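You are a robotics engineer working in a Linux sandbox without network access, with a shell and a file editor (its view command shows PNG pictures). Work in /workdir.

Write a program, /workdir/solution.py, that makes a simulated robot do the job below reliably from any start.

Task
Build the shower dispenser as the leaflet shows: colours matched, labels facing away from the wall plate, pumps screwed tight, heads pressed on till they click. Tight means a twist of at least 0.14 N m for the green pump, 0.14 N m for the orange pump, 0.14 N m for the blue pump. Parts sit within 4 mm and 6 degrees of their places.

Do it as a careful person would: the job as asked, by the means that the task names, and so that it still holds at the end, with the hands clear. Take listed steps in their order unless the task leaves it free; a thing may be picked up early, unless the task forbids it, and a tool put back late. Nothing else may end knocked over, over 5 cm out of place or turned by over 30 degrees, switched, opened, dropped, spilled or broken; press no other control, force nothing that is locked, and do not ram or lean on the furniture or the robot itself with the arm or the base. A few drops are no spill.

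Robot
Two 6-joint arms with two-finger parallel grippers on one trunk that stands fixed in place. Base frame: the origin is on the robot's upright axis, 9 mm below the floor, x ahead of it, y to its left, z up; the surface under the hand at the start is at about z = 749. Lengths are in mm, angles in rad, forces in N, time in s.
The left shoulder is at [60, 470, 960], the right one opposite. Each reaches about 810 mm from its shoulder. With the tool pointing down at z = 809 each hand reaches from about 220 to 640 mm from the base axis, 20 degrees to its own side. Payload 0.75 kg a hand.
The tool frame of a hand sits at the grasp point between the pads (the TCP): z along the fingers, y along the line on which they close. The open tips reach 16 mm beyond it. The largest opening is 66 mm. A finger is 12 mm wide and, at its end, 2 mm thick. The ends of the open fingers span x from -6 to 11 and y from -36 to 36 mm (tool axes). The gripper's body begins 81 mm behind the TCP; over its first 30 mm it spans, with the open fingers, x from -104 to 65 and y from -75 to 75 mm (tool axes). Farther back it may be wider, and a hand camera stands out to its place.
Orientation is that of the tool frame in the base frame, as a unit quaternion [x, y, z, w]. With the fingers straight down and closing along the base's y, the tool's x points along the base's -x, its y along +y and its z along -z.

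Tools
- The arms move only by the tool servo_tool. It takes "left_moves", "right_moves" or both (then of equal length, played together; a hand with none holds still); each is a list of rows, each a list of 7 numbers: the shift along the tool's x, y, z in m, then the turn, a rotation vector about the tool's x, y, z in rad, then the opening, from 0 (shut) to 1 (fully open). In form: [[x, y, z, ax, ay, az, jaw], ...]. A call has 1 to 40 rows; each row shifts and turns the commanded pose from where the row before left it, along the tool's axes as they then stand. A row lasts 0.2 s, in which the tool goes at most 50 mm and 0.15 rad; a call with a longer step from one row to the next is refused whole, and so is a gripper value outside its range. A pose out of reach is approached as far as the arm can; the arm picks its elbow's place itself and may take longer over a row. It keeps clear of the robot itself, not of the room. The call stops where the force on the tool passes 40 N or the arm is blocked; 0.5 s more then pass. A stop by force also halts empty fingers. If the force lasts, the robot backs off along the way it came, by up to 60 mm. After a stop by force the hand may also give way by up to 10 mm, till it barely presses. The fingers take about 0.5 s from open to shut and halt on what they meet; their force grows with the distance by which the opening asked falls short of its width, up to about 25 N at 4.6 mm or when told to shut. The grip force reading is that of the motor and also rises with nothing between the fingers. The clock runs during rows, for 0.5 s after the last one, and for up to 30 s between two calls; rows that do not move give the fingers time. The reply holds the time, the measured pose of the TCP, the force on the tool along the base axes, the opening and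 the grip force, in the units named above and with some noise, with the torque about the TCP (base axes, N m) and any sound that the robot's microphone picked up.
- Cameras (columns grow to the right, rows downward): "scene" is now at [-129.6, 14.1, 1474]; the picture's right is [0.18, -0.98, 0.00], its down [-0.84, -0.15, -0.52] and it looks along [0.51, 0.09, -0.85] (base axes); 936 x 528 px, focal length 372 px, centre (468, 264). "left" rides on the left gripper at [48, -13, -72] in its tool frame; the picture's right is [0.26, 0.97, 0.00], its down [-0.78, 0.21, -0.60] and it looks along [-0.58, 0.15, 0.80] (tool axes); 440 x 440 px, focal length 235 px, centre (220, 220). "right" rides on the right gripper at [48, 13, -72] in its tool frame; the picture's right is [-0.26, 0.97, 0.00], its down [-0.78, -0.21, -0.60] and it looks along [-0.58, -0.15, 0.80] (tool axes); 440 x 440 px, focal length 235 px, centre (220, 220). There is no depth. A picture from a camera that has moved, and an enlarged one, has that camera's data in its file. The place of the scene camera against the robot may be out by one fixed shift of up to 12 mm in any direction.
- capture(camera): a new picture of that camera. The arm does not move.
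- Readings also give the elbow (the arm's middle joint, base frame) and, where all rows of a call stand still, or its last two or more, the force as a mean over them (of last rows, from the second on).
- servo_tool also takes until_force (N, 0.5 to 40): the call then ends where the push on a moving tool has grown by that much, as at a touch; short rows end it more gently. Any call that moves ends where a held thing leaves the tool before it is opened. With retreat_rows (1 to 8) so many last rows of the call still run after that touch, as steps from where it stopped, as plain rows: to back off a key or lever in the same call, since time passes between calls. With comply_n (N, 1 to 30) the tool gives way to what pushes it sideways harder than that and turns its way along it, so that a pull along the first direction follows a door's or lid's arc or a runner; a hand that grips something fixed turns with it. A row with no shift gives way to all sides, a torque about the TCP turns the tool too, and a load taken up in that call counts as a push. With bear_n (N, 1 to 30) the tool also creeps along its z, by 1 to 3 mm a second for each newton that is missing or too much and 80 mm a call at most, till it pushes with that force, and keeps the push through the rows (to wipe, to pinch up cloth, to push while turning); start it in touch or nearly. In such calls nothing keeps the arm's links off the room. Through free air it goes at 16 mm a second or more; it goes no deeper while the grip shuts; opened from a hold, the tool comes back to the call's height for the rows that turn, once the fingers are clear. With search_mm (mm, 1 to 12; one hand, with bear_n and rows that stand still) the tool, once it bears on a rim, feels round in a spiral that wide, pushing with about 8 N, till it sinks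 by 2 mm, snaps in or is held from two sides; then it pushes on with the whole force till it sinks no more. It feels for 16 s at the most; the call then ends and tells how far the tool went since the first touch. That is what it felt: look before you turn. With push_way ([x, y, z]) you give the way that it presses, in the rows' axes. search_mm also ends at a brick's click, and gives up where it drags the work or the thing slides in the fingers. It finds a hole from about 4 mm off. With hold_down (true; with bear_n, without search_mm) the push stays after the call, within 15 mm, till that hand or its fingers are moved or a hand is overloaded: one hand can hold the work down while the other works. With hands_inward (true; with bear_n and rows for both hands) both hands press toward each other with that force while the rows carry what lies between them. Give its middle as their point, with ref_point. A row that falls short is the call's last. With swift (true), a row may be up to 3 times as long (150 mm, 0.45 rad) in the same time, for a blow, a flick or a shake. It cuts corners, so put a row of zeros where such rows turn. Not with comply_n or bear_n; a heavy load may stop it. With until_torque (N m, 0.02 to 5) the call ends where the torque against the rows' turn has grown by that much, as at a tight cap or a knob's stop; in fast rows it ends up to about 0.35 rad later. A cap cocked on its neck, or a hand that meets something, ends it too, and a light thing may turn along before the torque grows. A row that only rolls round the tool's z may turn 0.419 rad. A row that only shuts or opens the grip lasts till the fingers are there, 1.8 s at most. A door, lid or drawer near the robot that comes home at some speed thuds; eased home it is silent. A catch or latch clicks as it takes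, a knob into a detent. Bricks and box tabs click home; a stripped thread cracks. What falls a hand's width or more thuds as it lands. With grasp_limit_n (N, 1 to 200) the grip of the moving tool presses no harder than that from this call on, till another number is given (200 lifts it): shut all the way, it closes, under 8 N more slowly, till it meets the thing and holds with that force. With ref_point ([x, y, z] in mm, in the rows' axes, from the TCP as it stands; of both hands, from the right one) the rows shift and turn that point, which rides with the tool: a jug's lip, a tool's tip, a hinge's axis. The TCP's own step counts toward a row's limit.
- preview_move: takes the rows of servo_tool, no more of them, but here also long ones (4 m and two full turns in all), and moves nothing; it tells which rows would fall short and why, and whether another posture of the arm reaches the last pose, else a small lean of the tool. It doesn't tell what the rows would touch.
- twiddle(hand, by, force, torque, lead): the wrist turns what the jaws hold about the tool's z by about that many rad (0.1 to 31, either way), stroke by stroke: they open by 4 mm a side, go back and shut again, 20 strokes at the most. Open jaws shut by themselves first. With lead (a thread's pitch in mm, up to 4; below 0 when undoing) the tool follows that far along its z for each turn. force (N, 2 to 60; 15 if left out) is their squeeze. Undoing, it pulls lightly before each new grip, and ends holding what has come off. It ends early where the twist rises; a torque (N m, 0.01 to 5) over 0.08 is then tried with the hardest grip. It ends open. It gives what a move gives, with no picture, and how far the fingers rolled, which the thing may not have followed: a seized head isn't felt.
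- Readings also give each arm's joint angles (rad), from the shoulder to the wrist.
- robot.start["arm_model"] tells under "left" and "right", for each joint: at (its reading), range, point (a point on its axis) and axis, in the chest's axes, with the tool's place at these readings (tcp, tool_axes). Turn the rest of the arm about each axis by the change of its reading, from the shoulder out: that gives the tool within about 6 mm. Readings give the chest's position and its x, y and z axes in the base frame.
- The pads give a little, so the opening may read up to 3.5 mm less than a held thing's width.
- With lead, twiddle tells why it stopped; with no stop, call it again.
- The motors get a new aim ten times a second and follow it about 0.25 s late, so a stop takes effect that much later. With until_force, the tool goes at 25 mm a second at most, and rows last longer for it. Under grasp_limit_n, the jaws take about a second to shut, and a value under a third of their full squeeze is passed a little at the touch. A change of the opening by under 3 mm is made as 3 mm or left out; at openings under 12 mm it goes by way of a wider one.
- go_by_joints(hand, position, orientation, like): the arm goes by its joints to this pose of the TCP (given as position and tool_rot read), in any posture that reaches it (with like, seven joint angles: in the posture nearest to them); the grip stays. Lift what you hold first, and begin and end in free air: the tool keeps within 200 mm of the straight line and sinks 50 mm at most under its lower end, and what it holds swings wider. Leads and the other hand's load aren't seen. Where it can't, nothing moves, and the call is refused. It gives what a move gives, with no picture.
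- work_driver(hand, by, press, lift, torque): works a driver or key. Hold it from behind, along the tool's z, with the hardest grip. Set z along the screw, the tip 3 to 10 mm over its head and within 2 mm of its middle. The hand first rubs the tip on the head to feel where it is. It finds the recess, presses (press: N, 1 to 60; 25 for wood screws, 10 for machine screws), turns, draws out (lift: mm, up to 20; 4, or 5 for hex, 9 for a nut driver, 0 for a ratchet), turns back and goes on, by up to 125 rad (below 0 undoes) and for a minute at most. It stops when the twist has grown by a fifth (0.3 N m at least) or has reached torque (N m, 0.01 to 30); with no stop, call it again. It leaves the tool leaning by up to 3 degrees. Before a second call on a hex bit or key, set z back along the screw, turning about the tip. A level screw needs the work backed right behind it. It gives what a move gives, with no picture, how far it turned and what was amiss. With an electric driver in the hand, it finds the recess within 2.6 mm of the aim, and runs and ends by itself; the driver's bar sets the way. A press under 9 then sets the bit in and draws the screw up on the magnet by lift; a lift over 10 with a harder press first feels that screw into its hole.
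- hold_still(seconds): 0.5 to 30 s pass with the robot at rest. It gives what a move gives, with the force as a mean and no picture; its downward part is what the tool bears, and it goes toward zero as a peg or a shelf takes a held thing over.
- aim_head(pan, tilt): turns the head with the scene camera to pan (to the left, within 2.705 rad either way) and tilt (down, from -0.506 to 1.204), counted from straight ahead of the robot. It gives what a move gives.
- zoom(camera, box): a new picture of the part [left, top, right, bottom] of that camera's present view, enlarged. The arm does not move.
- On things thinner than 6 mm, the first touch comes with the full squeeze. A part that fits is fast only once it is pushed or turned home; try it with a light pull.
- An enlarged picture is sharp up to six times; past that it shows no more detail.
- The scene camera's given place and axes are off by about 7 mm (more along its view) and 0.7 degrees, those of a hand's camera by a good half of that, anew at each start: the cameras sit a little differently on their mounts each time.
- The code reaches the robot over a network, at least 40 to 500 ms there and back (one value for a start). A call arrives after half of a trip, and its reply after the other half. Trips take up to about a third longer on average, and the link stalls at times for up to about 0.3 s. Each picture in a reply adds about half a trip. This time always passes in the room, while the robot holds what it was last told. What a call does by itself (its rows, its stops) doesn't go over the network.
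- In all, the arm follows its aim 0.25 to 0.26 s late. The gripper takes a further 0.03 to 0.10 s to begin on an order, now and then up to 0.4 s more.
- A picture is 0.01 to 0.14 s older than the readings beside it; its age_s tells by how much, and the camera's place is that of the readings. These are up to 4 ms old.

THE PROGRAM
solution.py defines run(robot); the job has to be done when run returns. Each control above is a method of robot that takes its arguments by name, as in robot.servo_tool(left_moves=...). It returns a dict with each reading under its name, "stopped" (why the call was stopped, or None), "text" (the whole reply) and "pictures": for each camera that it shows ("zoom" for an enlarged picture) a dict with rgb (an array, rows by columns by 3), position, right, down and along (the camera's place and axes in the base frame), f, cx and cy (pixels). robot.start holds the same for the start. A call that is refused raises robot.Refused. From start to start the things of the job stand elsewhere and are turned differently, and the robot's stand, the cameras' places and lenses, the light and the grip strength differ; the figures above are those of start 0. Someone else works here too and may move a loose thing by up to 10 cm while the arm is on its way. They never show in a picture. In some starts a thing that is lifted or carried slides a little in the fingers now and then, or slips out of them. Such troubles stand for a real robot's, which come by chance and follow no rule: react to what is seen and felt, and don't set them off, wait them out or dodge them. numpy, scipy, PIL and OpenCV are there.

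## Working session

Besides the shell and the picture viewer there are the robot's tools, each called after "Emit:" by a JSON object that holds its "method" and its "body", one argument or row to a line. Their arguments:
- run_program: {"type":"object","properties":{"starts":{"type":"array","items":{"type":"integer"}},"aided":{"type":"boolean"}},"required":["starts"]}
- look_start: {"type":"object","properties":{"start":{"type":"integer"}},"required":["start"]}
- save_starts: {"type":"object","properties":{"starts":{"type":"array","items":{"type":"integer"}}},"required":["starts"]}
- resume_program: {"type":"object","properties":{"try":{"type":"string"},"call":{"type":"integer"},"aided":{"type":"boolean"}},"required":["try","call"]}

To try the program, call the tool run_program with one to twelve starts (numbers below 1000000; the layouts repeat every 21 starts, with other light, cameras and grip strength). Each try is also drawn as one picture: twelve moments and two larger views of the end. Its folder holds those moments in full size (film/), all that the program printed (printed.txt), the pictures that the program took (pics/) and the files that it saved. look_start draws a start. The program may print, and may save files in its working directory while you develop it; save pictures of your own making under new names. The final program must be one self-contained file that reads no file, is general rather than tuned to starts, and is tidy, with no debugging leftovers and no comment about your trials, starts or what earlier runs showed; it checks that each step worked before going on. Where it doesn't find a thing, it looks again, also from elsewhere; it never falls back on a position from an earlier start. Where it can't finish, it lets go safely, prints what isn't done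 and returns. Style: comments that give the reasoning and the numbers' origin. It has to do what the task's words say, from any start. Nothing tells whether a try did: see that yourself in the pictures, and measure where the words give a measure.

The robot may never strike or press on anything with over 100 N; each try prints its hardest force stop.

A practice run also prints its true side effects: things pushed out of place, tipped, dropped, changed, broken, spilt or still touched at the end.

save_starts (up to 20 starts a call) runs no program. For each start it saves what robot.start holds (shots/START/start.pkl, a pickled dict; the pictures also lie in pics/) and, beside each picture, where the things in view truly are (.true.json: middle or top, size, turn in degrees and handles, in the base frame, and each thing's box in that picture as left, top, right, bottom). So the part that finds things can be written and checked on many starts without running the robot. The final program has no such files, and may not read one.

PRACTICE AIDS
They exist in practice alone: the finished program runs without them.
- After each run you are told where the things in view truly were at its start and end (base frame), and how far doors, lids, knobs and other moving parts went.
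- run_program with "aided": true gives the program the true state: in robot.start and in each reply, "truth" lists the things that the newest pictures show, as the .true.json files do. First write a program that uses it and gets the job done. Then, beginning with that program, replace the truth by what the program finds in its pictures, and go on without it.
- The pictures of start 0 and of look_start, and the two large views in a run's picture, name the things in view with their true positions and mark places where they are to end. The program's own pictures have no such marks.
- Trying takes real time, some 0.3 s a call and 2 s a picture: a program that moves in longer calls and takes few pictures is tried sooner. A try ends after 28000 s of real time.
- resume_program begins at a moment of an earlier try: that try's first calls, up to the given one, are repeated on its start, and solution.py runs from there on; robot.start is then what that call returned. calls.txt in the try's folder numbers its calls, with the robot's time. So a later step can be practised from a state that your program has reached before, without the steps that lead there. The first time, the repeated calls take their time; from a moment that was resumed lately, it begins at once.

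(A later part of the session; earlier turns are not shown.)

```bash
cd /workdir && cat src/78_scout.py src/80_handler.py
```

```text
# ---------------------------------------------------------------------------------------------
# Finding the parts and keeping track of them
# ---------------------------------------------------------------------------------------------

def facing(arm, waist, radius, height, tilt=0.0, swing=0.0, roll=0.0):
    """Joint angles with the tool at a radius from the shoulder, tilted outwards from straight down."""
    tool = (shift(60, -470 * arm.side, height) @ turn("z", arm.side * waist) @ shift(x=radius)
            @ turn("z", arm.side * swing) @ turn("y", np.pi - tilt) @ turn("z", arm.side * roll))
    return joints_for(arm.side, tool)


class Scout:
    """Takes the cameras to where they are needed. Only one arm is out over the table at a time."""

    def __init__(self, robot):
        self.kalman = Filter()
        self.sight = Sight(robot, self.kalman)
        self.parts, self.table = self.sight.parts, self.sight.table
        self.arms = [Arm(robot, self.kalman, name) for name in ("left", "right")]
        self.room = Room(self.sight, self.arms)
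        self.lost = set()  # parts that are not where the map has them

    def park(self, arm):
        """Takes the arm out to its own side, clear of the work and of the scene camera's view."""
        parked = facing(arm, -0.62, 295, 1060)
        if abs(arm.q - parked)[:3].max() > 0.1:
            arm.move(self.room.route(arm, parked), FAST)

    def travel(self, arm, q):
        for other in self.arms:
            if other is not arm:
                self.park(other)
        arm.move(self.room.route(arm, limited(q)), FAST)

    def look(self, arm, touched=(), close_on=None, parts=None):
        """Brings the map up to date with a picture from the hand. Returns it, and the verdict on each part."""
        picture = self.sight.picture(arm.camera, close_on)
        verdicts = {}
        for part in sorted(parts or self.sight.known(), key=lambda part: part in touched):
            stirs = (GRIPPED, SLIPPED) if part.in_hand else (TOUCHED if part in touched else STILL, MOVED)
            verdicts[part] = self.sight.follow(arm.camera, picture, part, stirs)
        trace("look", self, arm, verdicts)
        return picture, verdicts

    def survey(self):
        """Looks the whole table over with the scene camera, for parts that are new or have moved."""
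        for arm in self.arms:
            self.park(arm)
        sight = self.sight
        if sight.scene is None:
            sight.aim_scene_camera()
        picture = sight.panorama()
        sight.find_leaflet(picture)
        verdicts = {part: part.known and sight.follow(sight.scene, picture, part) for part in self.parts.values()}
        # A part that is half hidden is found once the thing in front of it is in the map.
        for part in 2 * list(self.parts.values()):
            if not verdicts[part] and part.holder is None and sight.find(sight.scene, picture, part, part in self.lost):
                verdicts[part] = True
        self.lost |= {part for part in sight.loose() if verdicts[part] is False}
        self.lost -= {part for part in self.parts.values() if verdicts[part]}
        sight.find_leaflet(picture)  # again, now that the parts have told the table's height
        trace("look", self, None, verdicts)
        return picture

    def calibrate(self, arm):
        """Looks at the table in five unlike postures, which sorts out the errors of the arm and its camera."""
        height = self.table.pose[2, 3] + 215
        for waist, radius, tilt, swing, roll in ((0.2, 340, 0, 0, -0.3), (0.95, 430, 0.25, -0.9, 1.3),
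                                                 (0.7, 520, 0, 0, 2.6), (0.6, 590, 0.55, 0.8, -0.4),
                                                 (0.15, 470, 0.1, 0, -1.9)):
            self.travel(arm, facing(arm, waist, radius, height, tilt, swing, roll))
            picture, verdicts = self.look(arm)
            for part in self.parts.values():
                if verdicts.get(part, False) is False:
                    self.sight.find(arm.camera, picture, part)

    def view(self, points, distance, shunned=()):
        """Takes a hand to where its camera sees most of these points, away from the shunned eyes. Returns the arm."""
        middle, options = points.mean(0), []
        attitudes = np.array([turn("z", a) @ turn("y", np.pi - tilt) @ turn("z", roll)
                              for a, tilt, roll in grid(full_circle(12), (0.1, 0.45, 0.8), full_circle(8))])
        for arm, farther in itertools.product(self.arms, (0, 60, 130)):
            # The middle is to show above the fingertips, a quarter of the way down the picture.
            tools, ahead = attitudes.copy(), carry(arm.camera.local, (distance + farther) * unit(np.array([0, -0.35, 1])))
            tools[:, :3, 3] = middle - tools[:, :3, :3] @ ahead
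            q = arm.model.solve(tools)
            costs = strain(q) + 0.5 * np.linalg.norm((q - arm.q) * (2, 1, 1, 1, 1, 0.6), axis=1) + farther / 25
            options += [(costs[k], arm, tools[k]) for k in np.flatnonzero(within_range(q))]
        balls, items, best = hand_balls(FULL_OPENING), self.room.items(), (np.inf, None, None)
        for cost, arm, tool in sorted(options, key=by_cost):
            eye, centres = tool @ arm.camera.local, carry(tool, balls[:, :3])
            cost += sum(6 * np.exp(-np.linalg.norm(eye[:3, 3] - old) / (0.5 * distance)) for old in shunned)
            if (cost < best[0] and (centres[:, 2] - balls[:, 3]).min() > self.table.pose[2, 3] + 25
                    and clearance(items, centres, balls[:, 3]) > 25):
                seen = arm.camera.framed(carry(inverse(eye), points)) & self.sight.unhidden(eye[:3, 3], points)
                best = min(best, (cost + 10 * (1 - seen.mean()), arm, tool), key=by_cost)
        _, arm, tool = best
        if arm is None:
            raise Setback("no hand can get a view")
        arm.jaw = FULL_OPENING
        self.travel(arm, arm.model.solve(tool))
        return arm

    def search(self, part):
        """Looks for a part that is not in the map or is lost: with the scene camera, and then from close by,
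        first where its colour shows unexplained, where it was last, and where that camera cannot see."""
        sight = self.sight
        camera, picture = sight.scene, self.survey()
        points = grid(np.r_[185:230:15, 230:740:30], np.arange(-660, 661, 30), [self.table.pose[2, 3] + 12])
        # The deck hides 60 mm of the table from the scene camera, and no hand gets behind the leaflet.
        points = points[(sight.inside_rim(points + (60, 0, 0)) > 0)
                        & (clearance(self.room.items(part), points[:, None], 0) > 0)
                        & (clearance(sight.fixtures(), points[:, None] + (0, 0, 90), 0) > 0)]
        apart = np.linalg.norm(points[:, None] - points, axis=2)
        odds, unseen, eyes = np.where(sight.unhidden(camera.pose[:3, 3], points, part), 0.1, 1), np.ones(len(points)), []
        odds += part.known * np.exp(-np.linalg.norm((points - part.pose[:3, 3])[:, :2], axis=1) / 80)
        while (part in self.lost or not part.known) and len(eyes) < 16:
            for clue in sight.clues(camera, picture, part):
                odds += 10 * np.exp(-np.linalg.norm(points - clue, axis=1) / 25)
            nearby = apart[(np.exp(-apart / 50) @ (odds * unseen)).argmax()] < 80
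            likeliest = points[np.argsort(-odds * unseen * nearby)[:8]]
            unseen[nearby] *= 0.4
            trace("say", "SEARCH", part.name, likeliest.mean(0))
            try:
                arm = self.view(likeliest, 210, eyes)
            except Setback:
                eyes.append(likeliest[0])
                continue
            camera, picture = arm.camera, self.look(arm)[0]
            eyes.append(camera.pose[:3, 3])
            unseen[camera.framed(carry(inverse(camera.pose), points)) & sight.unhidden(eyes[-1], points, part)] *= 0.4
            if (sight.find(camera, picture, part, True)
                    or any(sight.find(camera, sight.picture(camera, clue + part.shape.reach * 1.5 * CUBE), part, True)
                           for clue in sight.clues(camera, picture, part)[:2])):
                self.lost.discard(part)
        if part in self.lost or not part.known:
            raise Setback(f"the {part.name} is nowhere to be seen")

    def examine(self, part):
        """Finds a part anew from close by; from afar, a small one may be mixed up with what it touches."""
        arm = self.view(carry(part.pose, part.shape.skin), 150 + part.shape.reach)
        pictures = self.look(arm)[0], self.sight.picture(arm.camera, part.surroundings(35))
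        if any(self.sight.find(arm.camera, picture, part, any_rest=True) for picture in pictures[::-1]):
            self.lost.discard(part)
        else:
            self.lost.add(part)
            self.search(part)

    def confirm(self, arm, part):
        """Looks for the part where the hand expects it, and failing that all over the picture."""
        picture, verdicts = self.look(arm, [part])
        if verdicts[part] or self.look(arm, [part], part.surroundings(12))[1][part]:
            return True
        if not self.sight.find(arm.camera, picture, part, any_rest=True):
            self.lost.add(part)
            raise Setback(f"the {part.name} is not where it was")
        return False

# ---------------------------------------------------------------------------------------------
# Taking and putting parts
# ---------------------------------------------------------------------------------------------

READY = 75.0  # the hand looks at a part from this far back before it takes it, and after it has let go
PUSH_GAP = 10.0  # between a part and the bottle that comes down to push it
TIPS = np.array([TIP_SIDE, 0, TIP_REACH])


def settle(arm, tool, within, point=TIPS):
    """Comes to a pose in stages, and corrects until a point of the tool is that close across the table."""
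    back = unit(arm.model.pose[:3, 3] - tool[:3, 3])
    arm.move(arm.line_to(shift(*8 * back) @ tool), SLOW)
    home_in(arm, tool, within, point)


def home_in(arm, tool, within, point):
    for _ in range(4):
        arm.move([arm.nearest(tool, point)], CREEP)
        if np.linalg.norm((carry(arm.model.pose, point) - carry(tool, point)) * (1, 1, 0.25)) < within:
            break


def withdraw(arm):
    arm.move(arm.line_to(backed_off(arm.model.pose, READY)), SLOW)


@contextlib.contextmanager
def venture(arm):
    """If anything goes wrong in the tight spot that the hand now enters, it comes straight back out."""
    start = arm.model.pose
    try:
        yield
    except Setback:
        if arm.jaw == 0 and not arm.held:
            arm.set_jaw(arm.opening + SPARE_OPENING)
        arm.move(arm.line_to(start), SLOW)
        raise


class Handler(Scout):
    """Takes parts and puts them down. destinations holds the place at which each part is to end."""

    def __init__(self, robot):
        super().__init__(robot)
        self.destinations = {}

    def clearable(self, part):
        """The things that may be put aside to make room for a part."""
        waiting = [part, *(owner for owner, _ in self.room.reserved)]
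        return [other for other in self.sight.loose() if other not in waiting]

    def choose_grasp(self, part, goal, aside, inertia):
        """The arm and grasp that best get the part to the goal; inertia is the cost of a rad of joint travel."""
        planner = Planner(self.room, part, goal, grasps_for(part.kind), aside)
        here, poses = Place(part, np.eye(4), goal.travel if part.holder else LIFT), equivalents(part, part.pose)
        costs = np.minimum(planner.costs(here, planner.items),
                           planner.costs(here, self.room.items(part, *self.clearable(part))) + CLEARING_COST)
        ready = backed_off(poses[:, None] @ planner.tools, READY)
        costs += [inertia * np.linalg.norm(arm.model.solve(ready) - arm.q, axis=-1) for arm in self.arms]
        try:
            number, choice, _ = planner.cheapest(costs.min(1))
        except Setback:
            self.examine(part)  # the next try is not to fail on the same mistake in the map
            raise
        # The map takes over that one of the part's equivalent poses to which the grasp belongs.
        spin = inverse(part.pose) @ poses[costs[number, :, choice].argmin()]
        self.kalman.redefine(part.slot, adjoint(inverse(spin)) @ part.rows)
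        part.local = part.local @ spin
        trace("plan", self, part, self.arms[number], planner.grasps[choice], costs[number, :, choice].min())
        return self.arms[number], planner.grasps[choice]

    def make_room(self, arm, part, grasp):
        """Puts aside the first thing that lies on the part, or in its way or the hand's. Returns whether there was one."""
        tool = part.pose @ grasp.tool
        centres, radii = approach_balls(tool, grasp.opening)
        drag = haul(arm, part, tool)
        lifted = [(part.shape, shift(z=height) @ part.pose) for height in range(4, 40, 4)]
        dragged = [(part.shape, shift(*share * drag) @ part.pose) for share in (0.25, 0.5, 0.75, 1) if drag.any()]
        for other in self.clearable(part):
            skin = carry(other.pose, other.shape.skin)
            if min(clearance([other.item], centres, radii - 1), clearance(lifted, skin, -0.5), clearance(dragged, skin, 8)) <= 0:
                around = part.surroundings(25)
                needed = np.vstack([around, around + drag, centres - radii[:, None], centres + radii[:, None]])
                self.room.reserved.append((part, (block_shape(needed.min(0), needed.max(0), TABLE), np.eye(4))))
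                try:
                    self.put_aside(other)
                finally:
                    self.room.reserved.pop()
                return True
        return False

    def put_aside(self, part):
        trace("say", "ASIDE", part.name)
        arm = self.pick(part, self.destinations[part], aside=True)
        self.set_down(arm, self.carry_on(arm, self.destinations[part], aside=True))

    def pick(self, part, goal, aside=False):
        """Takes the part and lifts it. Returns the arm."""
        if part in self.lost or not part.known:
            self.search(part)
        seen = False
        for _ in range(9):
            # Once the hand is there, it keeps its grasp unless another is much better.
            arm, grasp = self.choose_grasp(part, goal, aside, 2 if seen else 0.2)
            ready = limited(arm.model.solve(backed_off(part.pose @ grasp.tool, READY)))
            if self.make_room(arm, part, grasp):
                seen = False
            elif seen and abs(ready - arm.q).max() < 0.15:
                with venture(arm):
                    self.grip(arm, part, grasp, goal.travel if part.holder else LIFT)
                return arm
            else:
                arm.jaw = FULL_OPENING
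                self.travel(arm, ready)
                seen = self.confirm(arm, part)
        raise Setback(f"the {part.name} does not keep still")

    def grip(self, arm, part, grasp, travel):
        """Closes in on the part, with a last look just before the fingers pass it, grips it and lifts it."""
        arm.jaw, planned = grasp.opening, part.pose @ grasp.tool
        settle(arm, backed_off(planned, 36 if part.kind in ("bottle", "bracket") else 24), 1.5)
        there = self.look(arm, parts=[part])[1][part]
        tool = part.pose @ grasp.tool
        if there is False or np.linalg.norm(tool[:3, 3] - planned[:3, 3]) > 5:
            raise Setback(f"the {part.name} has moved")
        arm.move(arm.line_to(backed_off(tool, 8)), SLOW)
        arm.move(arm.line_to(tool), CREEP, touching=True)
        arm.set_jaw(0)
        trace("gripped", self, part, arm, grasp)
        if not max(grasp.width - 5, EMPTY) < arm.opening < grasp.width + 3:
            raise Setback(f"the fingers missed the {part.name}")
        self.kalman.loosen(part, [2, 2, 0.5, 0.005, 0.005, 0.1], shift(*tool[:3, 3]))
        self.kalman.hand_over(part, arm.model)
        arm.held, arm.taken_at = part, tool
        if (drag := haul(arm, part, tool)).any():
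            arm.taken_at = shift(*drag) @ tool
            arm.move(arm.line_to(shift(z=2) @ arm.taken_at), CREEP, touching=True)
        # It goes straight up, unless something overhangs it; then it leaves the way that the hand came.
        upright, slanted = arm.line_to(shift(z=travel + 15) @ arm.taken_at), arm.line_to(backed_off(arm.taken_at, 45))
        tight = travel == LIFT and self.room.gaps(arm, upright[1:]).min() < min(self.room.gaps(arm, slanted[1:]).min(), 5)
        arm.move(slanted if tight else upright, SLOW)
        self.check_grip(arm)

    def check_grip(self, arm, touched=(), close_on=None, parts=None):
        """Sees how the part sits in the fingers, and that it still does."""
        verdicts = self.look(arm, touched, close_on, parts)[1]
        if verdicts[arm.held] is False:
            raise Setback(f"the {arm.held.name} has slipped")
        return verdicts

    @staticmethod
    def above(arm, place, height):
        """The tool's pose with its load this high above a place."""
        return shift(z=height) @ place.pose @ inverse(arm.held.local)

    def carry_on(self, arm, goal, aside=False):
        """Takes the held part to above the goal, or above the next stop on its way there. Returns that place."""
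        part, number = arm.held, self.arms.index(arm)
        grasps = [Grasp(inverse(part.local), arm.opening, 0), *grasps_for(part.kind)]
        planner, first_costs = Planner(self.room, part, goal, grasps, aside), np.full((2, len(grasps)), np.inf)
        first_costs[number, 0] = 0
        chosen = planner.cheapest(first_costs)[2]
        wanted = equivalents(part, chosen.pose)[planner.costs(chosen, planner.items)[number, :, 0].argmin()]
        place = Place(chosen, inverse(chosen.pose) @ wanted, chosen.travel)
        trace("bring", self, part, arm, place, chosen is goal)
        self.travel(arm, arm.model.solve(self.above(arm, place, place.travel + 25)))
        return place

    def bring(self, part, goal):
        """Gets the part to above the goal. Returns the arm that holds it, and the goal as turned for that grasp."""
        for _ in range(5):
            arm = self.pick(part, goal)
            place = self.carry_on(arm, goal)
            if place.base is goal:
                return arm, place
            self.set_down(arm, place)
        raise Setback(f"the {part.name} gets no nearer to its place")

    def lower(self, arm, place, height):
        self.check_grip(arm)
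        with venture(arm):
            settle(arm, self.above(arm, place, 10), 2, arm.held.local[:3, 3])
            arm.move(arm.line_to(self.above(arm, place, height)), CREEP, touching=True)

    def set_down(self, arm, place):
        """Stands the held part on the table."""
        part = arm.held
        self.lower(arm, place, -1)
        self.release(arm)
        self.sight.lay(part, inverse(self.table.pose) @ place.pose, FLAT)
        withdraw(arm)
        self.confirm(arm, part)

    def choose_push(self, part, bottle):
        """The stroke of a bottle's flat side that leaves the part easiest to take, however it turns on
        the way: the place at which the bottle starts and the way that it goes, or None if no stroke helps."""
        taking, pushing = (Planner(self.room, thing, None, grasps_for(thing.kind)) for thing in (part, bottle))
        items, table = self.room.items(part, bottle), self.table.pose
        middle, skin = carry(part.pose, part.anchor), carry(part.pose, part.shape.skin)

        def hardship(way, angle):
            end = shift(*middle + way) @ turn("z", angle) @ shift(*-middle) @ part.pose
            return min(taking.least_cost(Place(self.table, inverse(table) @ end), items), 20)

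        best = hardship(0, 0), None
        for angle, length in grid(full_circle(24), np.arange(40, 270, 25)):
            along = turn("z", angle)
            ways = np.linspace(0, length, 6)[:, None] * along[:3, 0]
            behind = ((skin - middle) @ along[:3, 0]).min() - PUSH_GAP - bottle.shape.corners[-1, 0]
            start = shift(*(middle - table[:3, 3])[:2]) @ along @ shift(x=behind)
            if (min(clearance(items, carry(table @ start, bottle.shape.skin) + ways[:, None], 6).min(),
                    clearance(items, middle + ways[2:], 20)) < 0 or self.sight.inside_rim(middle + ways[-1]) < 50):
                continue
            cost = length / 150 + np.mean([hardship(ways[-1], a) for a in full_circle(7)])
            for side in full_circle(4) if cost < best[0] else ():
                place = None
                for way in ways[::-1]:
                    place = Place(self.table, shift(*way) @ start @ turn("z", side), then=place)
                best = min(best, (cost + pushing.least_cost(place, items) / 4, (place, ways[-1])), key=by_cost)
        return best[1]

    def push_free(self, part):
        """Shoves a part into the open with a bottle, which reaches lower than the fingers. Returns whether it did."""
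        bottles = [thing for thing in self.sight.loose() if thing.kind == "bottle"]
        bottle = min(bottles, key=lambda thing: np.linalg.norm((thing.pose - part.pose)[:3, 3]), default=None)
        if not (push := bottle and self.choose_push(part, bottle)):
            return False
        start, stroke = push
        trace("say", "NUDGE", part.name, part.pose[:2, 3], stroke)
        arm, place = self.bring(bottle, start)
        self.lower(arm, place, 3)
        self.lost.add(part)
        end = shift(*stroke) @ self.above(arm, place, 3)
        with venture(arm):
            arm.move(arm.line_to(end), CREEP, touching=True)
        self.kalman.reset(part, None, shift(*stroke - PUSH_GAP * unit(stroke)) @ part.pose, MOVED)
        arm.move(arm.line_to(shift(z=35) @ shift(*-15 * unit(stroke)) @ end), SLOW)
        self.set_down(arm, self.carry_on(arm, self.destinations[bottle], aside=True))
        self.examine(part)
        return True

    def release(self, arm):
        part, arm.held = arm.held, None
        self.kalman.hand_over(part, None)
        self.kalman.loosen(part, [1.5, 1.5, 3, 0.04, 0.04, 0.03])
        arm.set_jaw(arm.opening + SPARE_OPENING)

    def free_hand(self, arm):
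        """Sets down what the hand still holds after a setback: on a free spot, or else where it came from."""
        part = arm.held
        arm.set_jaw(0)
        if arm.opening > EMPTY:
            with contextlib.suppress(Setback):
                self.set_down(arm, self.carry_on(arm, self.destinations[part], aside=True))
        if arm.held and arm.opening > EMPTY:
            lowest = carry(arm.taken_at @ part.local, part.shape.skin)[:, 2].min()
            tool = shift(z=max(self.table.pose[2, 3] - lowest, 0) + 2) @ arm.taken_at
            self.travel(arm, arm.model.solve(shift(z=45) @ tool))
            arm.play(arm.line_to(tool), touching=True, until_force=15)
        if arm.held:
            self.release(arm)
            self.lost.add(part)
            withdraw(arm)
```

```bash
cd /workdir && cat src/50_world.py src/55_parts.py src/60_sight.py
```

```text
# ---------------------------------------------------------------------------------------------
# The map: one Kalman filter over the parts' poses and the errors of arms and cameras.
# Its frame is the base frame, levelled with the table.
# ---------------------------------------------------------------------------------------------

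FREE = 1e3  # a standard deviation that leaves a direction open


class Filter:
    """Holds the joint covariance; each node keeps its own mean and owns a slice of the state."""

    SIZE = 162  # two arms of 24 numbers, and 6 each for three cameras, the table and 15 things

    def __init__(self):
        self.nodes, self.used, self.covariance = [], 0, np.zeros((self.SIZE, self.SIZE))

    def add(self, node, sigma):
        node.slot = slice(self.used, self.used + len(sigma))
        node.rows = np.eye(self.SIZE)[node.slot]
        self.covariance[node.slot, node.slot] = np.diag(np.square(sigma))
        self.used += len(sigma)
        self.nodes.append(node)

    def doubt(self, rows):
        return rows @ self.covariance @ rows.T

    def update(self, rows, info, pull):
        """Takes in evidence, in information form, on the six quantities rows @ state."""
        gain = self.covariance @ rows.T @ np.linalg.inv(np.eye(6) + info @ self.doubt(rows))
        self.covariance -= gain @ info @ rows @ self.covariance
        self.covariance = (self.covariance + self.covariance.T) / 2
        for node in self.nodes:
            node.nudge(gain[node.slot] @ pull)

    def redefine(self, slot, rows):
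        """From now on the state's slot stands for rows @ state."""
        change = np.eye(self.SIZE)
        change[slot] = rows
        self.covariance = change @ self.covariance @ change.T

    def loosen(self, part, sigma, frame=None):
        """The part, with all that rides on it, may have moved by sigma along and about a frame's axes."""
        rows = part.rows.T @ part.stirred(part.pivot if frame is None else frame, sigma)
        self.covariance += rows @ rows.T

    def reset(self, part, holder, local, sigma):
        """Forgets where the part was, and puts it at this pose on a holder, or, with none, in the map."""
        part.local, part.holder = local, holder
        self.redefine(part.slot, 0 * part.rows)
        self.covariance[part.slot, part.slot] = np.diag(part.shows * sigma) ** 2

    def hand_over(self, node, holder):
        """From now on the node rides with this holder, or, with none, stays where it is."""
        T, rows = relative(node, holder) if holder else node.locate()
        self.redefine(node.slot, rows)
        node.local, node.holder = T, holder

    def pin(self, node, reference, wanted, sigma):
        """The node is at this pose in the reference's frame, within sigma along and about that frame's axes."""
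        T, rows = relative(node, reference)
        axes = upright_axes(T) / sigma
        self.update(rows, axes @ axes.T, axes @ axes.T @ to_twist(inverse(T) @ wanted))


def relative(node, reference):
    """Pose of a node in another's frame, and the rows that give its error twist from the state."""
    (T, rows), (base, base_rows) = node.locate(), reference.locate()
    T = inverse(base) @ T
    return T, rows - adjoint(inverse(T)) @ base_rows


class Body:
    """A node with a pose of its own: in the map, or on its holder, which is a hand or the part that it sits on."""

    def __init__(self, kalman, local, sigma):
        self.local, self.holder = local, None
        kalman.add(self, sigma)

    def nudge(self, twist):
        self.local = self.local @ from_twist(twist)

    def locate(self):
        if self.holder is None:
            return self.local, self.rows
        T, rows = self.holder.locate()
        return T @ self.local, self.rows + adjoint(inverse(self.local)) @ rows

    @property
    def pose(self):
        return self.holder.pose @ self.local if self.holder else self.local


class ArmModel:
    """Where an arm's tool truly is, given the joint angles that are read.

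    The errors are an offset and a give under load for each joint, and a twist of the whole arm. Against
    measured poses these leave about 0.4 mm and 0.1 degrees; that rest, the play, is drawn anew as the arm moves.
    """

    OFFSET, GIVE, BASE, PLAY = (slice(k, k + 6) for k in range(0, 24, 6))
    PLAY_SIGMA = np.array([0.4] * 3 + [0.002] * 3)

    def __init__(self, kalman, side, q):
        self.kalman, self.side, self.q, self.errors = kalman, side, q, np.zeros(24)
        self.shoulder = shift(60, -470 * side, 960)
        self._located = None
        kalman.add(self, np.r_[0.015, 0.02, 0.02, 0.03, 0.03, 0.04, 0, 0.002, 0.004, 0.012, 0.012, 0,
                               [7] * 3, [0.004] * 3, self.PLAY_SIGMA])

    def nudge(self, change):
        self.errors, self._located = self.errors + change, None

    def _base(self):
        return self.shoulder @ from_twist(self.errors[self.BASE]) @ inverse(self.shoulder)

    def _bend(self, q):
        return self.errors[self.OFFSET] + self.errors[self.GIVE] * weight_torques(self.side, q)

    def true_chain(self, q):
        """True joint points and tool pose at the read angles q."""
        points, _, tool = chain(self.side, q + self._bend(q))
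        return carry(self._base(), points), self._base() @ tool @ from_twist(self.errors[self.PLAY])

    def locate(self):
        if self._located is None:
            points, axes, tool = chain(self.side, self.q + self._bend(self.q))
            screws = adjoint(inverse(tool)) @ np.c_[np.cross(points, axes), axes].T
            rows = np.c_[screws, screws * weight_torques(self.side, self.q),
                         adjoint(inverse(tool) @ self.shoulder), np.eye(6)]
            self._located = self.true_chain(self.q)[1], rows @ self.rows
        return self._located

    @property
    def pose(self):
        return self.locate()[0]

    def solve(self, tools):
        """The angles to be read with the tool truly at these poses; for an array, the give is taken as it is now."""
        q = joints_for(self.side, inverse(self._base()) @ tools @ inverse(from_twist(self.errors[self.PLAY])))
        return q - self._bend(q - self._bend(q) if q.ndim == 1 else self.q)

    def moved_to(self, q):
        kept = np.exp(-np.linalg.norm(q - self.q) / 0.5 - 0.03)
        slot = slice(self.slot.stop - 6, self.slot.stop)
        self.kalman.redefine(slot, kept * self.rows[self.PLAY])
        self.kalman.covariance[slot, slot] += np.diag(self.PLAY_SIGMA ** 2) * (1 - kept ** 2)
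        self.errors[self.PLAY] *= kept
        self.q, self._located = q, None


# ---------------------------------------------------------------------------------------------
# The things on the table
# ---------------------------------------------------------------------------------------------

# Standard deviations of a thing's pose about a way of resting, along and about the table's axes.
FLAT = np.array([FREE, FREE, 0.1, 0.001, 0.001, FREE])
PROPPED = np.array([FREE, FREE, 10, 0.2, 0.2, FREE])


def resting(shape, rotation):
    """The shape so turned, with its lowest point on the table."""
    return shift(z=-carry(rotation, shape.skin)[:, 2].min()) @ rotation


class Part(Body):
    """rests lists the ways the part can lie on the table, the usual one first."""

    def __init__(self, kalman, kind, material, shape, rests=(np.eye(4),), anchor=None):
        super().__init__(kalman, np.eye(4), np.zeros(6))
        self.kind, self.material, self.shape = kind, material, shape
        self.name = f"{COLOURS[material]} {kind}" if material in COLOURS else kind
        self.rests = [resting(shape, rotation) for rotation in rests]
        self.anchor = shape.middle if anchor is None else np.array(anchor)  # the middle of its coloured patch
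        self.round = kind in ("collar", "pump")
        self.shows = np.r_[np.ones(5), 0 if self.round else 1]
        self.known, self.movable = False, kind != "rack"  # the rack is bolted down

    def without_spin(self, covariance):
        """No picture shows a round part's turn about its axis, so that turn is kept as it is."""
        return covariance * np.outer(self.shows, self.shows)

    def stirred(self, frame, sigma):
        """A root of the covariance that comes of moving it by sigma along and about a frame's axes."""
        return self.shows[:, None] * adjoint(inverse(self.pose) @ frame) * sigma

    @property
    def in_hand(self):
        return isinstance(self.holder, ArmModel)

    @property
    def footing(self):
        """The lowest part of the stack that it sits on."""
        return self.holder.footing if isinstance(self.holder, Part) else self

    @property
    def pivot(self):
        """The frame about which it moves unseen: the hand that holds it, or the map's axes at its anchor."""
        return self.holder.pose @ shift(TIP_SIDE, 0, 10) if self.in_hand else shift(*carry(self.pose, self.anchor))

    @property
    def item(self):
        return self.shape, self.pose

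    def surroundings(self, margin):
        """The corners, in the map, of a box round the part."""
        return carry(self.pose, self.shape.corners + margin * CUBE)


def make_parts(kalman):
    """All things, large before small: what is found early explains the patches that it covers."""
    on_side = [turn("y", np.pi / 2) @ turn("z", a) for a in full_circle(4)]
    parts = [Part(kalman, "bottle", c, bottle_shape(c), [np.eye(4), *on_side]) for c in COLOURS]
    parts += [Part(kalman, "rack", WHITE, rack_shape(), anchor=(0, 0, 120)),
              Part(kalman, "bracket", METAL, bracket_shape()),
              Part(kalman, "plate", METAL, plate_shape())]
    # A pump lies on its cap and the end of its tube, which slopes it by 0.13 rad.
    parts += [Part(kalman, "pump", c, pump_shape(c), [turn("y", np.pi / 2 - 0.13)], (0, 0, 10)) for c in COLOURS]
    parts += [Part(kalman, "collar", c, collar_shape(c)) for c in COLOURS]
    # A head that has fallen over lies on its side, rolled by 0.2 rad onto its spout, or on its top.
    fallen = [turn("y", side * np.pi / 2) @ turn("z", side * 0.2) for side in (-1, 1)] + [turn("y", np.pi)]
    parts += [Part(kalman, "head", c, head_shape(c), [np.eye(4), *fallen]) for c in COLOURS]
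    return {(part.kind, part.material): part for part in parts}


# ---------------------------------------------------------------------------------------------
# Looking
# ---------------------------------------------------------------------------------------------

GOOD_FIT, FAIR_FIT = 0.55, 0.42  # the quality that a part needs when found anew, and right where it is expected
DECK = deck_shape()
# The leaflet, an A3 sheet that leans back, with a margin. As black, its drawings are never taken for parts.
LEAFLET, LEAFLET_LEAN = block_shape((-10, -225, 0), (150, 225, 315), BLACK), 0.42
# How far a thing may have moved since it was last seen: untouched, touched, shoved, and in the fingers.
STILL = np.array([0.15, 0.15, 0.03, 3e-4, 3e-4, 0.001])
TOUCHED = np.array([2.5, 2.5, 0.1, 0.002, 0.002, 0.05])
MOVED = np.array([10, 10, 0.3, 0.005, 0.005, 0.2])
GRIPPED = np.array([1.5, 0.3, 1.5, 0.004, 0.05, 0.015])
SLIPPED = np.array([5, 1.5, 7, 0.02, 0.25, 0.1])


def camera_pose(data):
    u, _, v = np.linalg.svd(np.c_[data["right"], data["down"], data["along"]])
    return pose(u @ v, data["position"])


class Camera(Body):
    def __init__(self, kalman, name, data, local, sigma, holder=None):
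        super().__init__(kalman, local, sigma)
        self.name, self.holder = name, holder
        self.focal, self.centre = data["f"], np.array([data["cx"], data["cy"]])
        self.size = np.array(data["rgb"].shape[1::-1])
        self.tint = None  # the table's colour as this camera shows it, at unit brightness
        self.opening = FULL_OPENING

    def pixels(self, points):
        points = carry(inverse(self.pose), points)
        return points[..., :2] / np.maximum(points[..., 2:], 10) * self.focal + self.centre

    def fingers(self, opening):
        """Balls in a hand camera's frame that cover what it sees of its own hand."""
        balls = hand_balls(opening)
        balls = np.c_[carry(inverse(self.local), balls[:, :3]), balls[:, 3] + 2]
        return balls[np.linalg.norm(balls[:, :3], axis=1) > 1.3 * balls[:, 3]]

    def framed(self, points):
        """Which points, given in a hand camera's frame, are in its picture and not behind the open fingers."""
        inside = abs(points[:, :2]).max(1) * self.focal < points[:, 2] * self.size[0] / 2.1
        return inside & ~meets_balls(unit(points), self.fingers(FULL_OPENING))


class Sight:
    """Takes pictures and keeps the map in step with them."""

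    def __init__(self, robot, kalman):
        self.robot, self.kalman = robot, kalman
        self.table = Body(kalman, shift(z=741), [0, 0, 10, 0, 0, 0])
        self.parts = make_parts(kalman)
        self.scene = self.table_rim = None
        self.leaflet = None  # its pose in the scene camera's frame, with which the map corrects it

    def fixtures(self):
        return [(DECK, np.eye(4))] + ([] if self.leaflet is None else [(LEAFLET, self.scene.pose @ self.leaflet)])

    def known(self):
        return [part for part in self.parts.values() if part.known]

    def loose(self):
        return [part for part in self.known() if part.movable and part.holder is None]

    def on_plane(self, camera, rays, height=0.0):
        """Where rays of a camera meet the level plane at this height above the table."""
        T = camera.pose
        rays = rays @ T[:3, :3].T
        return T[:3, 3] + rays * (self.table.pose[2, 3] + height - T[2, 3]) / np.minimum(rays[:, 2:], -1e-3)

    def inside_rim(self, points):
        """How far inside the table's rim each point lies."""
        along = unit(np.roll(self.table_rim, -1, 0) - self.table_rim)
        offset = points[..., None, :2] - self.table_rim
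        return (along[:, 0] * offset[..., 1] - along[:, 1] * offset[..., 0]).min(-1)

    def _balance(self, camera, data):
        """The picture divided by the table's colour in it."""
        rgb = data["rgb"].astype(np.float32)
        small = cv2.blur(rgb, (5, 5))[2::6, 2::6] + 1
        v, u = grid(np.arange(small.shape[0]), np.arange(small.shape[1])).T * 6 + 2
        x, y, _ = self.on_plane(camera, np.c_[u - data["cx"], v - data["cy"], np.full(len(u), data["f"])]).T
        level = small.mean(2).ravel()
        tints = small.reshape(-1, 3) / level[:, None]
        # In front of the robot, most of what is bright and pale is table.
        likely = (abs(x - 470) < 220) & (abs(y) < 450) & (level > 60) & (np.ptp(tints, axis=1) < 0.6)
        if camera.tint is None:
            camera.tint = np.median(tints[likely], 0)
        alike = (abs(tints - camera.tint).max(1) < 0.025) & (level > 50)
        if (alike & likely).mean() > 0.15:
            camera.tint = np.median(tints[alike & likely], 0)
        brightness = np.percentile(level[alike], 60) if alike.mean() > 0.03 else 140
        return rgb / (camera.tint * brightness).astype(np.float32)

    def _zoom(self, camera, low, high):
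        box = [int(v) for v in (*low, *high)]
        return self.robot.zoom(camera=camera.name, box=box)["pictures"]["zoom"]

    def picture(self, camera, points=None):
        """A new picture, enlarged (five times at most) to frame these points of the map."""
        size = camera.size
        if points is not None:
            pixels = np.clip(camera.pixels(points), 0, camera.size)
            size = camera.size * np.clip(((np.ptp(pixels, axis=0) + 24) / camera.size).max(), 0.2, 1)
        if size[0] > 0.9 * camera.size[0]:
            data = self.robot.capture(camera=camera.name)["pictures"][camera.name]
        else:
            low = np.clip((pixels.min(0) + pixels.max(0) - size) / 2, 0, camera.size - size)
            data = self._zoom(camera, low, low + size)
        return Picture(self._balance(camera, data), data["f"], (data["cx"], data["cy"]),
                       camera.fingers(camera.opening) if camera.holder else None)

    def aim_scene_camera(self):
        """Points the head at the table, once and for all, and finds the table's rim."""
        self.robot.aim_head(pan=0, tilt=0.85)
        data = self.robot.capture(camera="scene")["pictures"]["scene"]
        self.scene = Camera(self.kalman, "scene", data, camera_pose(data), [7, 7, 9, 0.01, 0.01, 0.01])
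        picture = Picture(self._balance(self.scene, data), data["f"], (data["cx"], data["cy"]))
        pixels = grid(np.arange(picture.size[1]), np.arange(picture.size[0]))[:, ::-1]
        points = self.on_plane(self.scene, picture.rays(pixels))
        top = (picture.label == TABLE) & (abs(picture.signals[GREY]) < 0.05) & (picture.signals[BRIGHT] > -0.4)
        top &= (points[:, 0] < 800).reshape(top.shape)
        top = cv2.morphologyEx(cv2.medianBlur(top.astype(np.uint8), 3), cv2.MORPH_OPEN, np.ones((5, 5), np.uint8))
        _, patch, stats, _ = cv2.connectedComponentsWithStats(top)
        largest = points[patch.ravel() == 1 + stats[1:, cv2.CC_STAT_AREA].argmax(), :2]
        self.table_rim = cv2.approxPolyDP(cv2.convexHull(largest.astype(np.float32)), 6, True)[:, 0].astype(float)

    def panorama(self):
        """The whole table from the scene camera, put together from six pictures enlarged three times."""
        camera, tile = self.scene, self.scene.size // 3
        corners = camera.pixels(np.array([(x, y, z) for x, z in ((190, 730), (800, 1020)) for y in (-680, 680)]))
        low, high = np.clip([corners.min(0), corners.max(0) - tile], 0, camera.size - tile)
        origin = np.floor(np.minimum(low, high))
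        size = tuple(3 * int(v) for v in np.maximum(low, high) + tile - origin)
        centre = 3 * (camera.centre - origin)
        total = np.zeros((size[1], size[0], 4), np.float32)
        for corner in grid(np.linspace(low[0], high[0], 3), np.linspace(low[1], high[1], 2)):
            data = self._zoom(camera, corner, corner + tile)
            # Weights that fade towards each tile's rim leave no seams to be taken for edges.
            fade = np.outer(*(np.minimum(np.arange(n) + 1, n - np.arange(n)) for n in data["rgb"].shape[:2]))
            layer = np.dstack([self._balance(camera, data) * fade[..., None], fade]).astype(np.float32)
            scale = 3 * camera.focal / data["f"]
            offset = centre - 0.5 - scale * (np.array([data["cx"], data["cy"]]) - 0.5)
            total += cv2.warpAffine(layer, np.c_[np.eye(2) * scale, offset], size)
        return Picture(total[..., :3] / np.maximum(total[..., 3:], 1e-3), 3 * camera.focal, centre)

    def find_leaflet(self, panorama):
        """Stands the leaflet where the least table shows just inside its outline, and the most just outside."""
        feet = (self.table.pose @ level_poses(np.arange(560, 860, 7), np.arange(-500, 501, 14), np.arange(-0.5, 0.51, 0.05))
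                @ turn("y", LEAFLET_LEAN))
        across, up = np.linspace(-200, 200, 21), (6, 20, 40, 60)

        def table_share(points):
            pixels = panorama.pixels(carry_each(inverse(self.scene.pose) @ feet, points))
            return (panorama.label_at(pixels) == TABLE).mean(1)

        merit = (table_share(grid([0], across, [-6])) + table_share(grid([0], (-222, 222), up))
                 - 4 * table_share(grid([0], across, up)))
        self.leaflet = inverse(self.scene.pose) @ feet[merit.argmax()]

    def _others(self, eye, *ignored):
        """The shapes and poses of all else that is known, in the frame of an eye."""
        items = self.fixtures() + [part.item for part in self.known() if part not in ignored]
        return [(shape, inverse(eye) @ T) for shape, T in items]

    def unhidden(self, eye, points, *ignored):
        """Which points have none of the known things between them and the eye."""
        distances = cast_scene(self._others(shift(*eye), *ignored), unit(points - eye))[0]
        return distances > np.linalg.norm(points - eye, axis=1) - 3

    def follow(self, camera, picture, part, stirs=(STILL, MOVED)):
        """Fits a part near its place in the map, and takes a good fit in. Returns True if it is there,
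        False if it clearly is not, and None if the picture cannot tell.

        stirs are ever wider doubts about how far it has moved; the map takes over the first that explains it.
        """
        guess, rows = relative(part, camera)
        if part.kind == "rack":
            return True
        if picture.focal < 0.55 * np.linalg.norm(carry(guess, part.anchor)):  # pixels a mm
            return None
        others, doubt, best, missing = self._others(camera.pose, part), self.kalman.doubt(rows), None, True
        for sigma in stirs:
            root = part.stirred(part.footing.pivot, sigma)
            fit = Fit(picture, part.shape, guess, doubt + root @ root.T, others)
            if part.in_hand:
                fit.quality *= 1.25  # from so close, glints and the fingers' reflections spoil a fifth of the outline
            trace("follow", camera, picture, part, fit)
            missing &= fit.seen > 40 and fit.quality < 0.27
            needed = FAIR_FIT if sigma is stirs[0] else max(GOOD_FIT, best[0].quality + 0.08 if best else 0)
            if fit.seen > 40 and fit.quality > needed and fit.surprise < 22:  # chance leaves 1 in 1000 above 22
                best = fit, sigma, root @ root.T
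            if fit.seen <= 40 or (best and (sigma is STILL or fit.quality > 0.8)):
                break
        if best is None:
            return False if missing else None
        fit, sigma, stir = best
        share = max((0.17, 0.45, 1), key=lambda share: fit.evidence(doubt + share ** 2 * stir))
        self.kalman.loosen(part.footing, share * sigma)
        self.kalman.update(rows, fit.info, fit.pull)
        return True

    def _patches(self, camera, picture, part):
        """Boxes round the patches of the part's material, over the table, that no known thing explains."""
        mask = cv2.morphologyEx((picture.label == part.material).astype(np.uint8), cv2.MORPH_OPEN,
                                np.ones((3, 3), np.uint8))[::2, ::2].copy()
        v, u = np.nonzero(mask)
        rays = picture.rays(2.0 * np.c_[u, v])
        inside = np.maximum(*(self.inside_rim(self.on_plane(camera, rays, h)) for h in (0, part.anchor[2]))) > -40
        mask[v[~inside], u[~inside]] = 0
        v, u, rays = v[inside], u[inside], rays[inside]
        material = cast_scene(self._others(camera.pose, part), rays)[1]
        explained = np.zeros_like(mask)
        explained[v, u] = np.isin(material, (part.material, BLACK)) if part.material in COLOURS else material != TABLE
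        mask[cv2.dilate(explained, np.ones((5, 5), np.uint8)) > 0] = 0
        mask = cv2.morphologyEx(mask, cv2.MORPH_CLOSE, np.ones((5, 5), np.uint8))
        _, _, stats, middles = cv2.connectedComponentsWithStats(mask)
        distance = np.linalg.norm(self.on_plane(camera, picture.rays(2 * middles)) - camera.pose[:3, 3], axis=1)
        area = stats[:, cv2.CC_STAT_AREA] * (2 * distance / picture.focal) ** 2
        # A patch under a tenth of the part's usual area is too little to tell what it is.
        least = 40 if part.kind in ("collar", "pump", "head") else 500
        order = [k for k in np.argsort(-area) if k > 0 and area[k] > least][:8]
        return [(2.0 * stats[k, :2], 2.0 * (stats[k, :2] + stats[k, 2:4])) for k in order]

    def clues(self, camera, picture, part):
        """The places on the table at which the part's material shows unexplained."""
        middles = np.reshape([(low + high) / 2 for low, high in self._patches(camera, picture, part)], (-1, 2))
        return self.on_plane(camera, picture.rays(middles), 12)

    def _guesses(self, camera, picture, part, rests):
        """For each patch, way of resting and heading: the best place of the part's outline, and its score."""
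        view, guesses = inverse(camera.pose), []
        headings = {"collar": 1, "head": 24, "bottle": 24}.get(part.kind, 72)
        for patch, (low, high) in enumerate(self._patches(camera, picture, part)):
            middle = (low + high)[None] / 2
            scale = picture.focal / carry(view, self.on_plane(camera, picture.rays(middle)))[0, 2]
            tolerance = (4 if part.shape.reach > 100 else 2.5) * scale
            half = np.minimum(0.35 * (high - low), 100 * scale) + 0.3 * min(part.shape.reach, 60) * scale
            shifts = grid(*(np.arange(-h, h, max(tolerance, h / 14)) for h in half))
            margin = 2 * part.shape.reach * scale
            field = EdgeField(picture, low - margin, high + margin, tolerance)
            for rest, angle in itertools.product(rests, full_circle(headings)):
                lying = self.table.pose @ turn("z", angle) @ rest
                anchor, height = carry(lying, part.anchor), carry(rest, part.anchor)[2]

                def placed(pixel):
                    return shift(*self.on_plane(camera, picture.rays(pixel), height)[0] - anchor) @ lying

                outline = Outline(picture, part.shape, view @ placed(middle))
                if len(outline) >= 10:
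                    scores = field.score(outline, shifts[:, None]) / (outline.trust.sum() + 5)
                    guesses.append((scores.max(), patch, rest, placed(middle + shifts[scores.argmax()])))
        return sorted(guesses, key=lambda guess: -guess[0])

    def find(self, camera, picture, part, any_rest=False):
        """Searches the whole picture for a part, and enters it in the map if it is there."""
        view, others, tried, best = inverse(camera.pose), self._others(camera.pose, part), [], None
        table, table_rows = relative(self.table, camera)
        for _, patch, rest, T in self._guesses(camera, picture, part, part.rests if any_rest else part.rests[:1]):
            same_patch = [old for old_patch, old in tried if old_patch == patch]
            if len(same_patch) >= 4 or any(np.linalg.norm(to_twist(inverse(T) @ old)[3:]) < 0.4 for old in same_patch):
                continue
            tried.append((patch, T))
            camera_doubt = self.kalman.doubt(adjoint(inverse(T) @ self.table.pose) @ table_rows)
            for sigma in {"pump": [PROPPED], "rack": [FLAT]}.get(part.kind, [FLAT, PROPPED]):
                doubt = spread(T, np.minimum(sigma, [3, 3, 3, 0.15, 0.15, 4 / part.shape.reach]))
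                # Along the line of sight only the part's size tells where it is.
                sight = np.r_[unit(inverse(view @ T)[:3, 3]), 0, 0, 0]
                doubt += np.outer(sight, sight) * (camera_doubt[:3, :3].trace() + sigma[2] ** 2)
                doubt[3:, 3:] += camera_doubt[3:, 3:]
                fit = Fit(picture, part.shape, view @ T, part.without_spin(doubt), others)
                merit = fit.quality * fit.seen / (fit.seen + 15) - (0.1 if sigma is PROPPED else 0)
                if fit.quality > GOOD_FIT and fit.seen > 50 and (best is None or merit > best[0]):
                    best = merit, fit, rest, sigma
                trace("find", camera, picture, part, fit)
                if not 0.2 < fit.quality < 0.75:
                    break
            if len(tried) >= 7:
                break
        if best is None:
            return False
        _, fit, rest, sigma = best
        part.known = True
        self.kalman.reset(part, None, camera.pose @ fit.pose, [50, 50, 50, 0.5, 0.5, 0.5])
        trust = 0.02 if part.kind == "rack" else 0.5  # the rack's model is only good enough to keep clear of it
        self.kalman.update(relative(part, camera)[1], trust * fit.info, trust * (fit.pull - fit.info @ fit.twist))
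        self.lay(part, rest, sigma)
        trace("found", camera, picture, part, fit)
        return True

    def lay(self, part, rest, sigma):
        """Tells the map that the part rests on the table in this way."""
        T = inverse(self.table.pose) @ part.pose
        wanted = turn("z", heading(T @ inverse(rest))) @ rest
        wanted[:2, 3] = T[:2, 3]
        self.kalman.pin(part, self.table, wanted, sigma)
```

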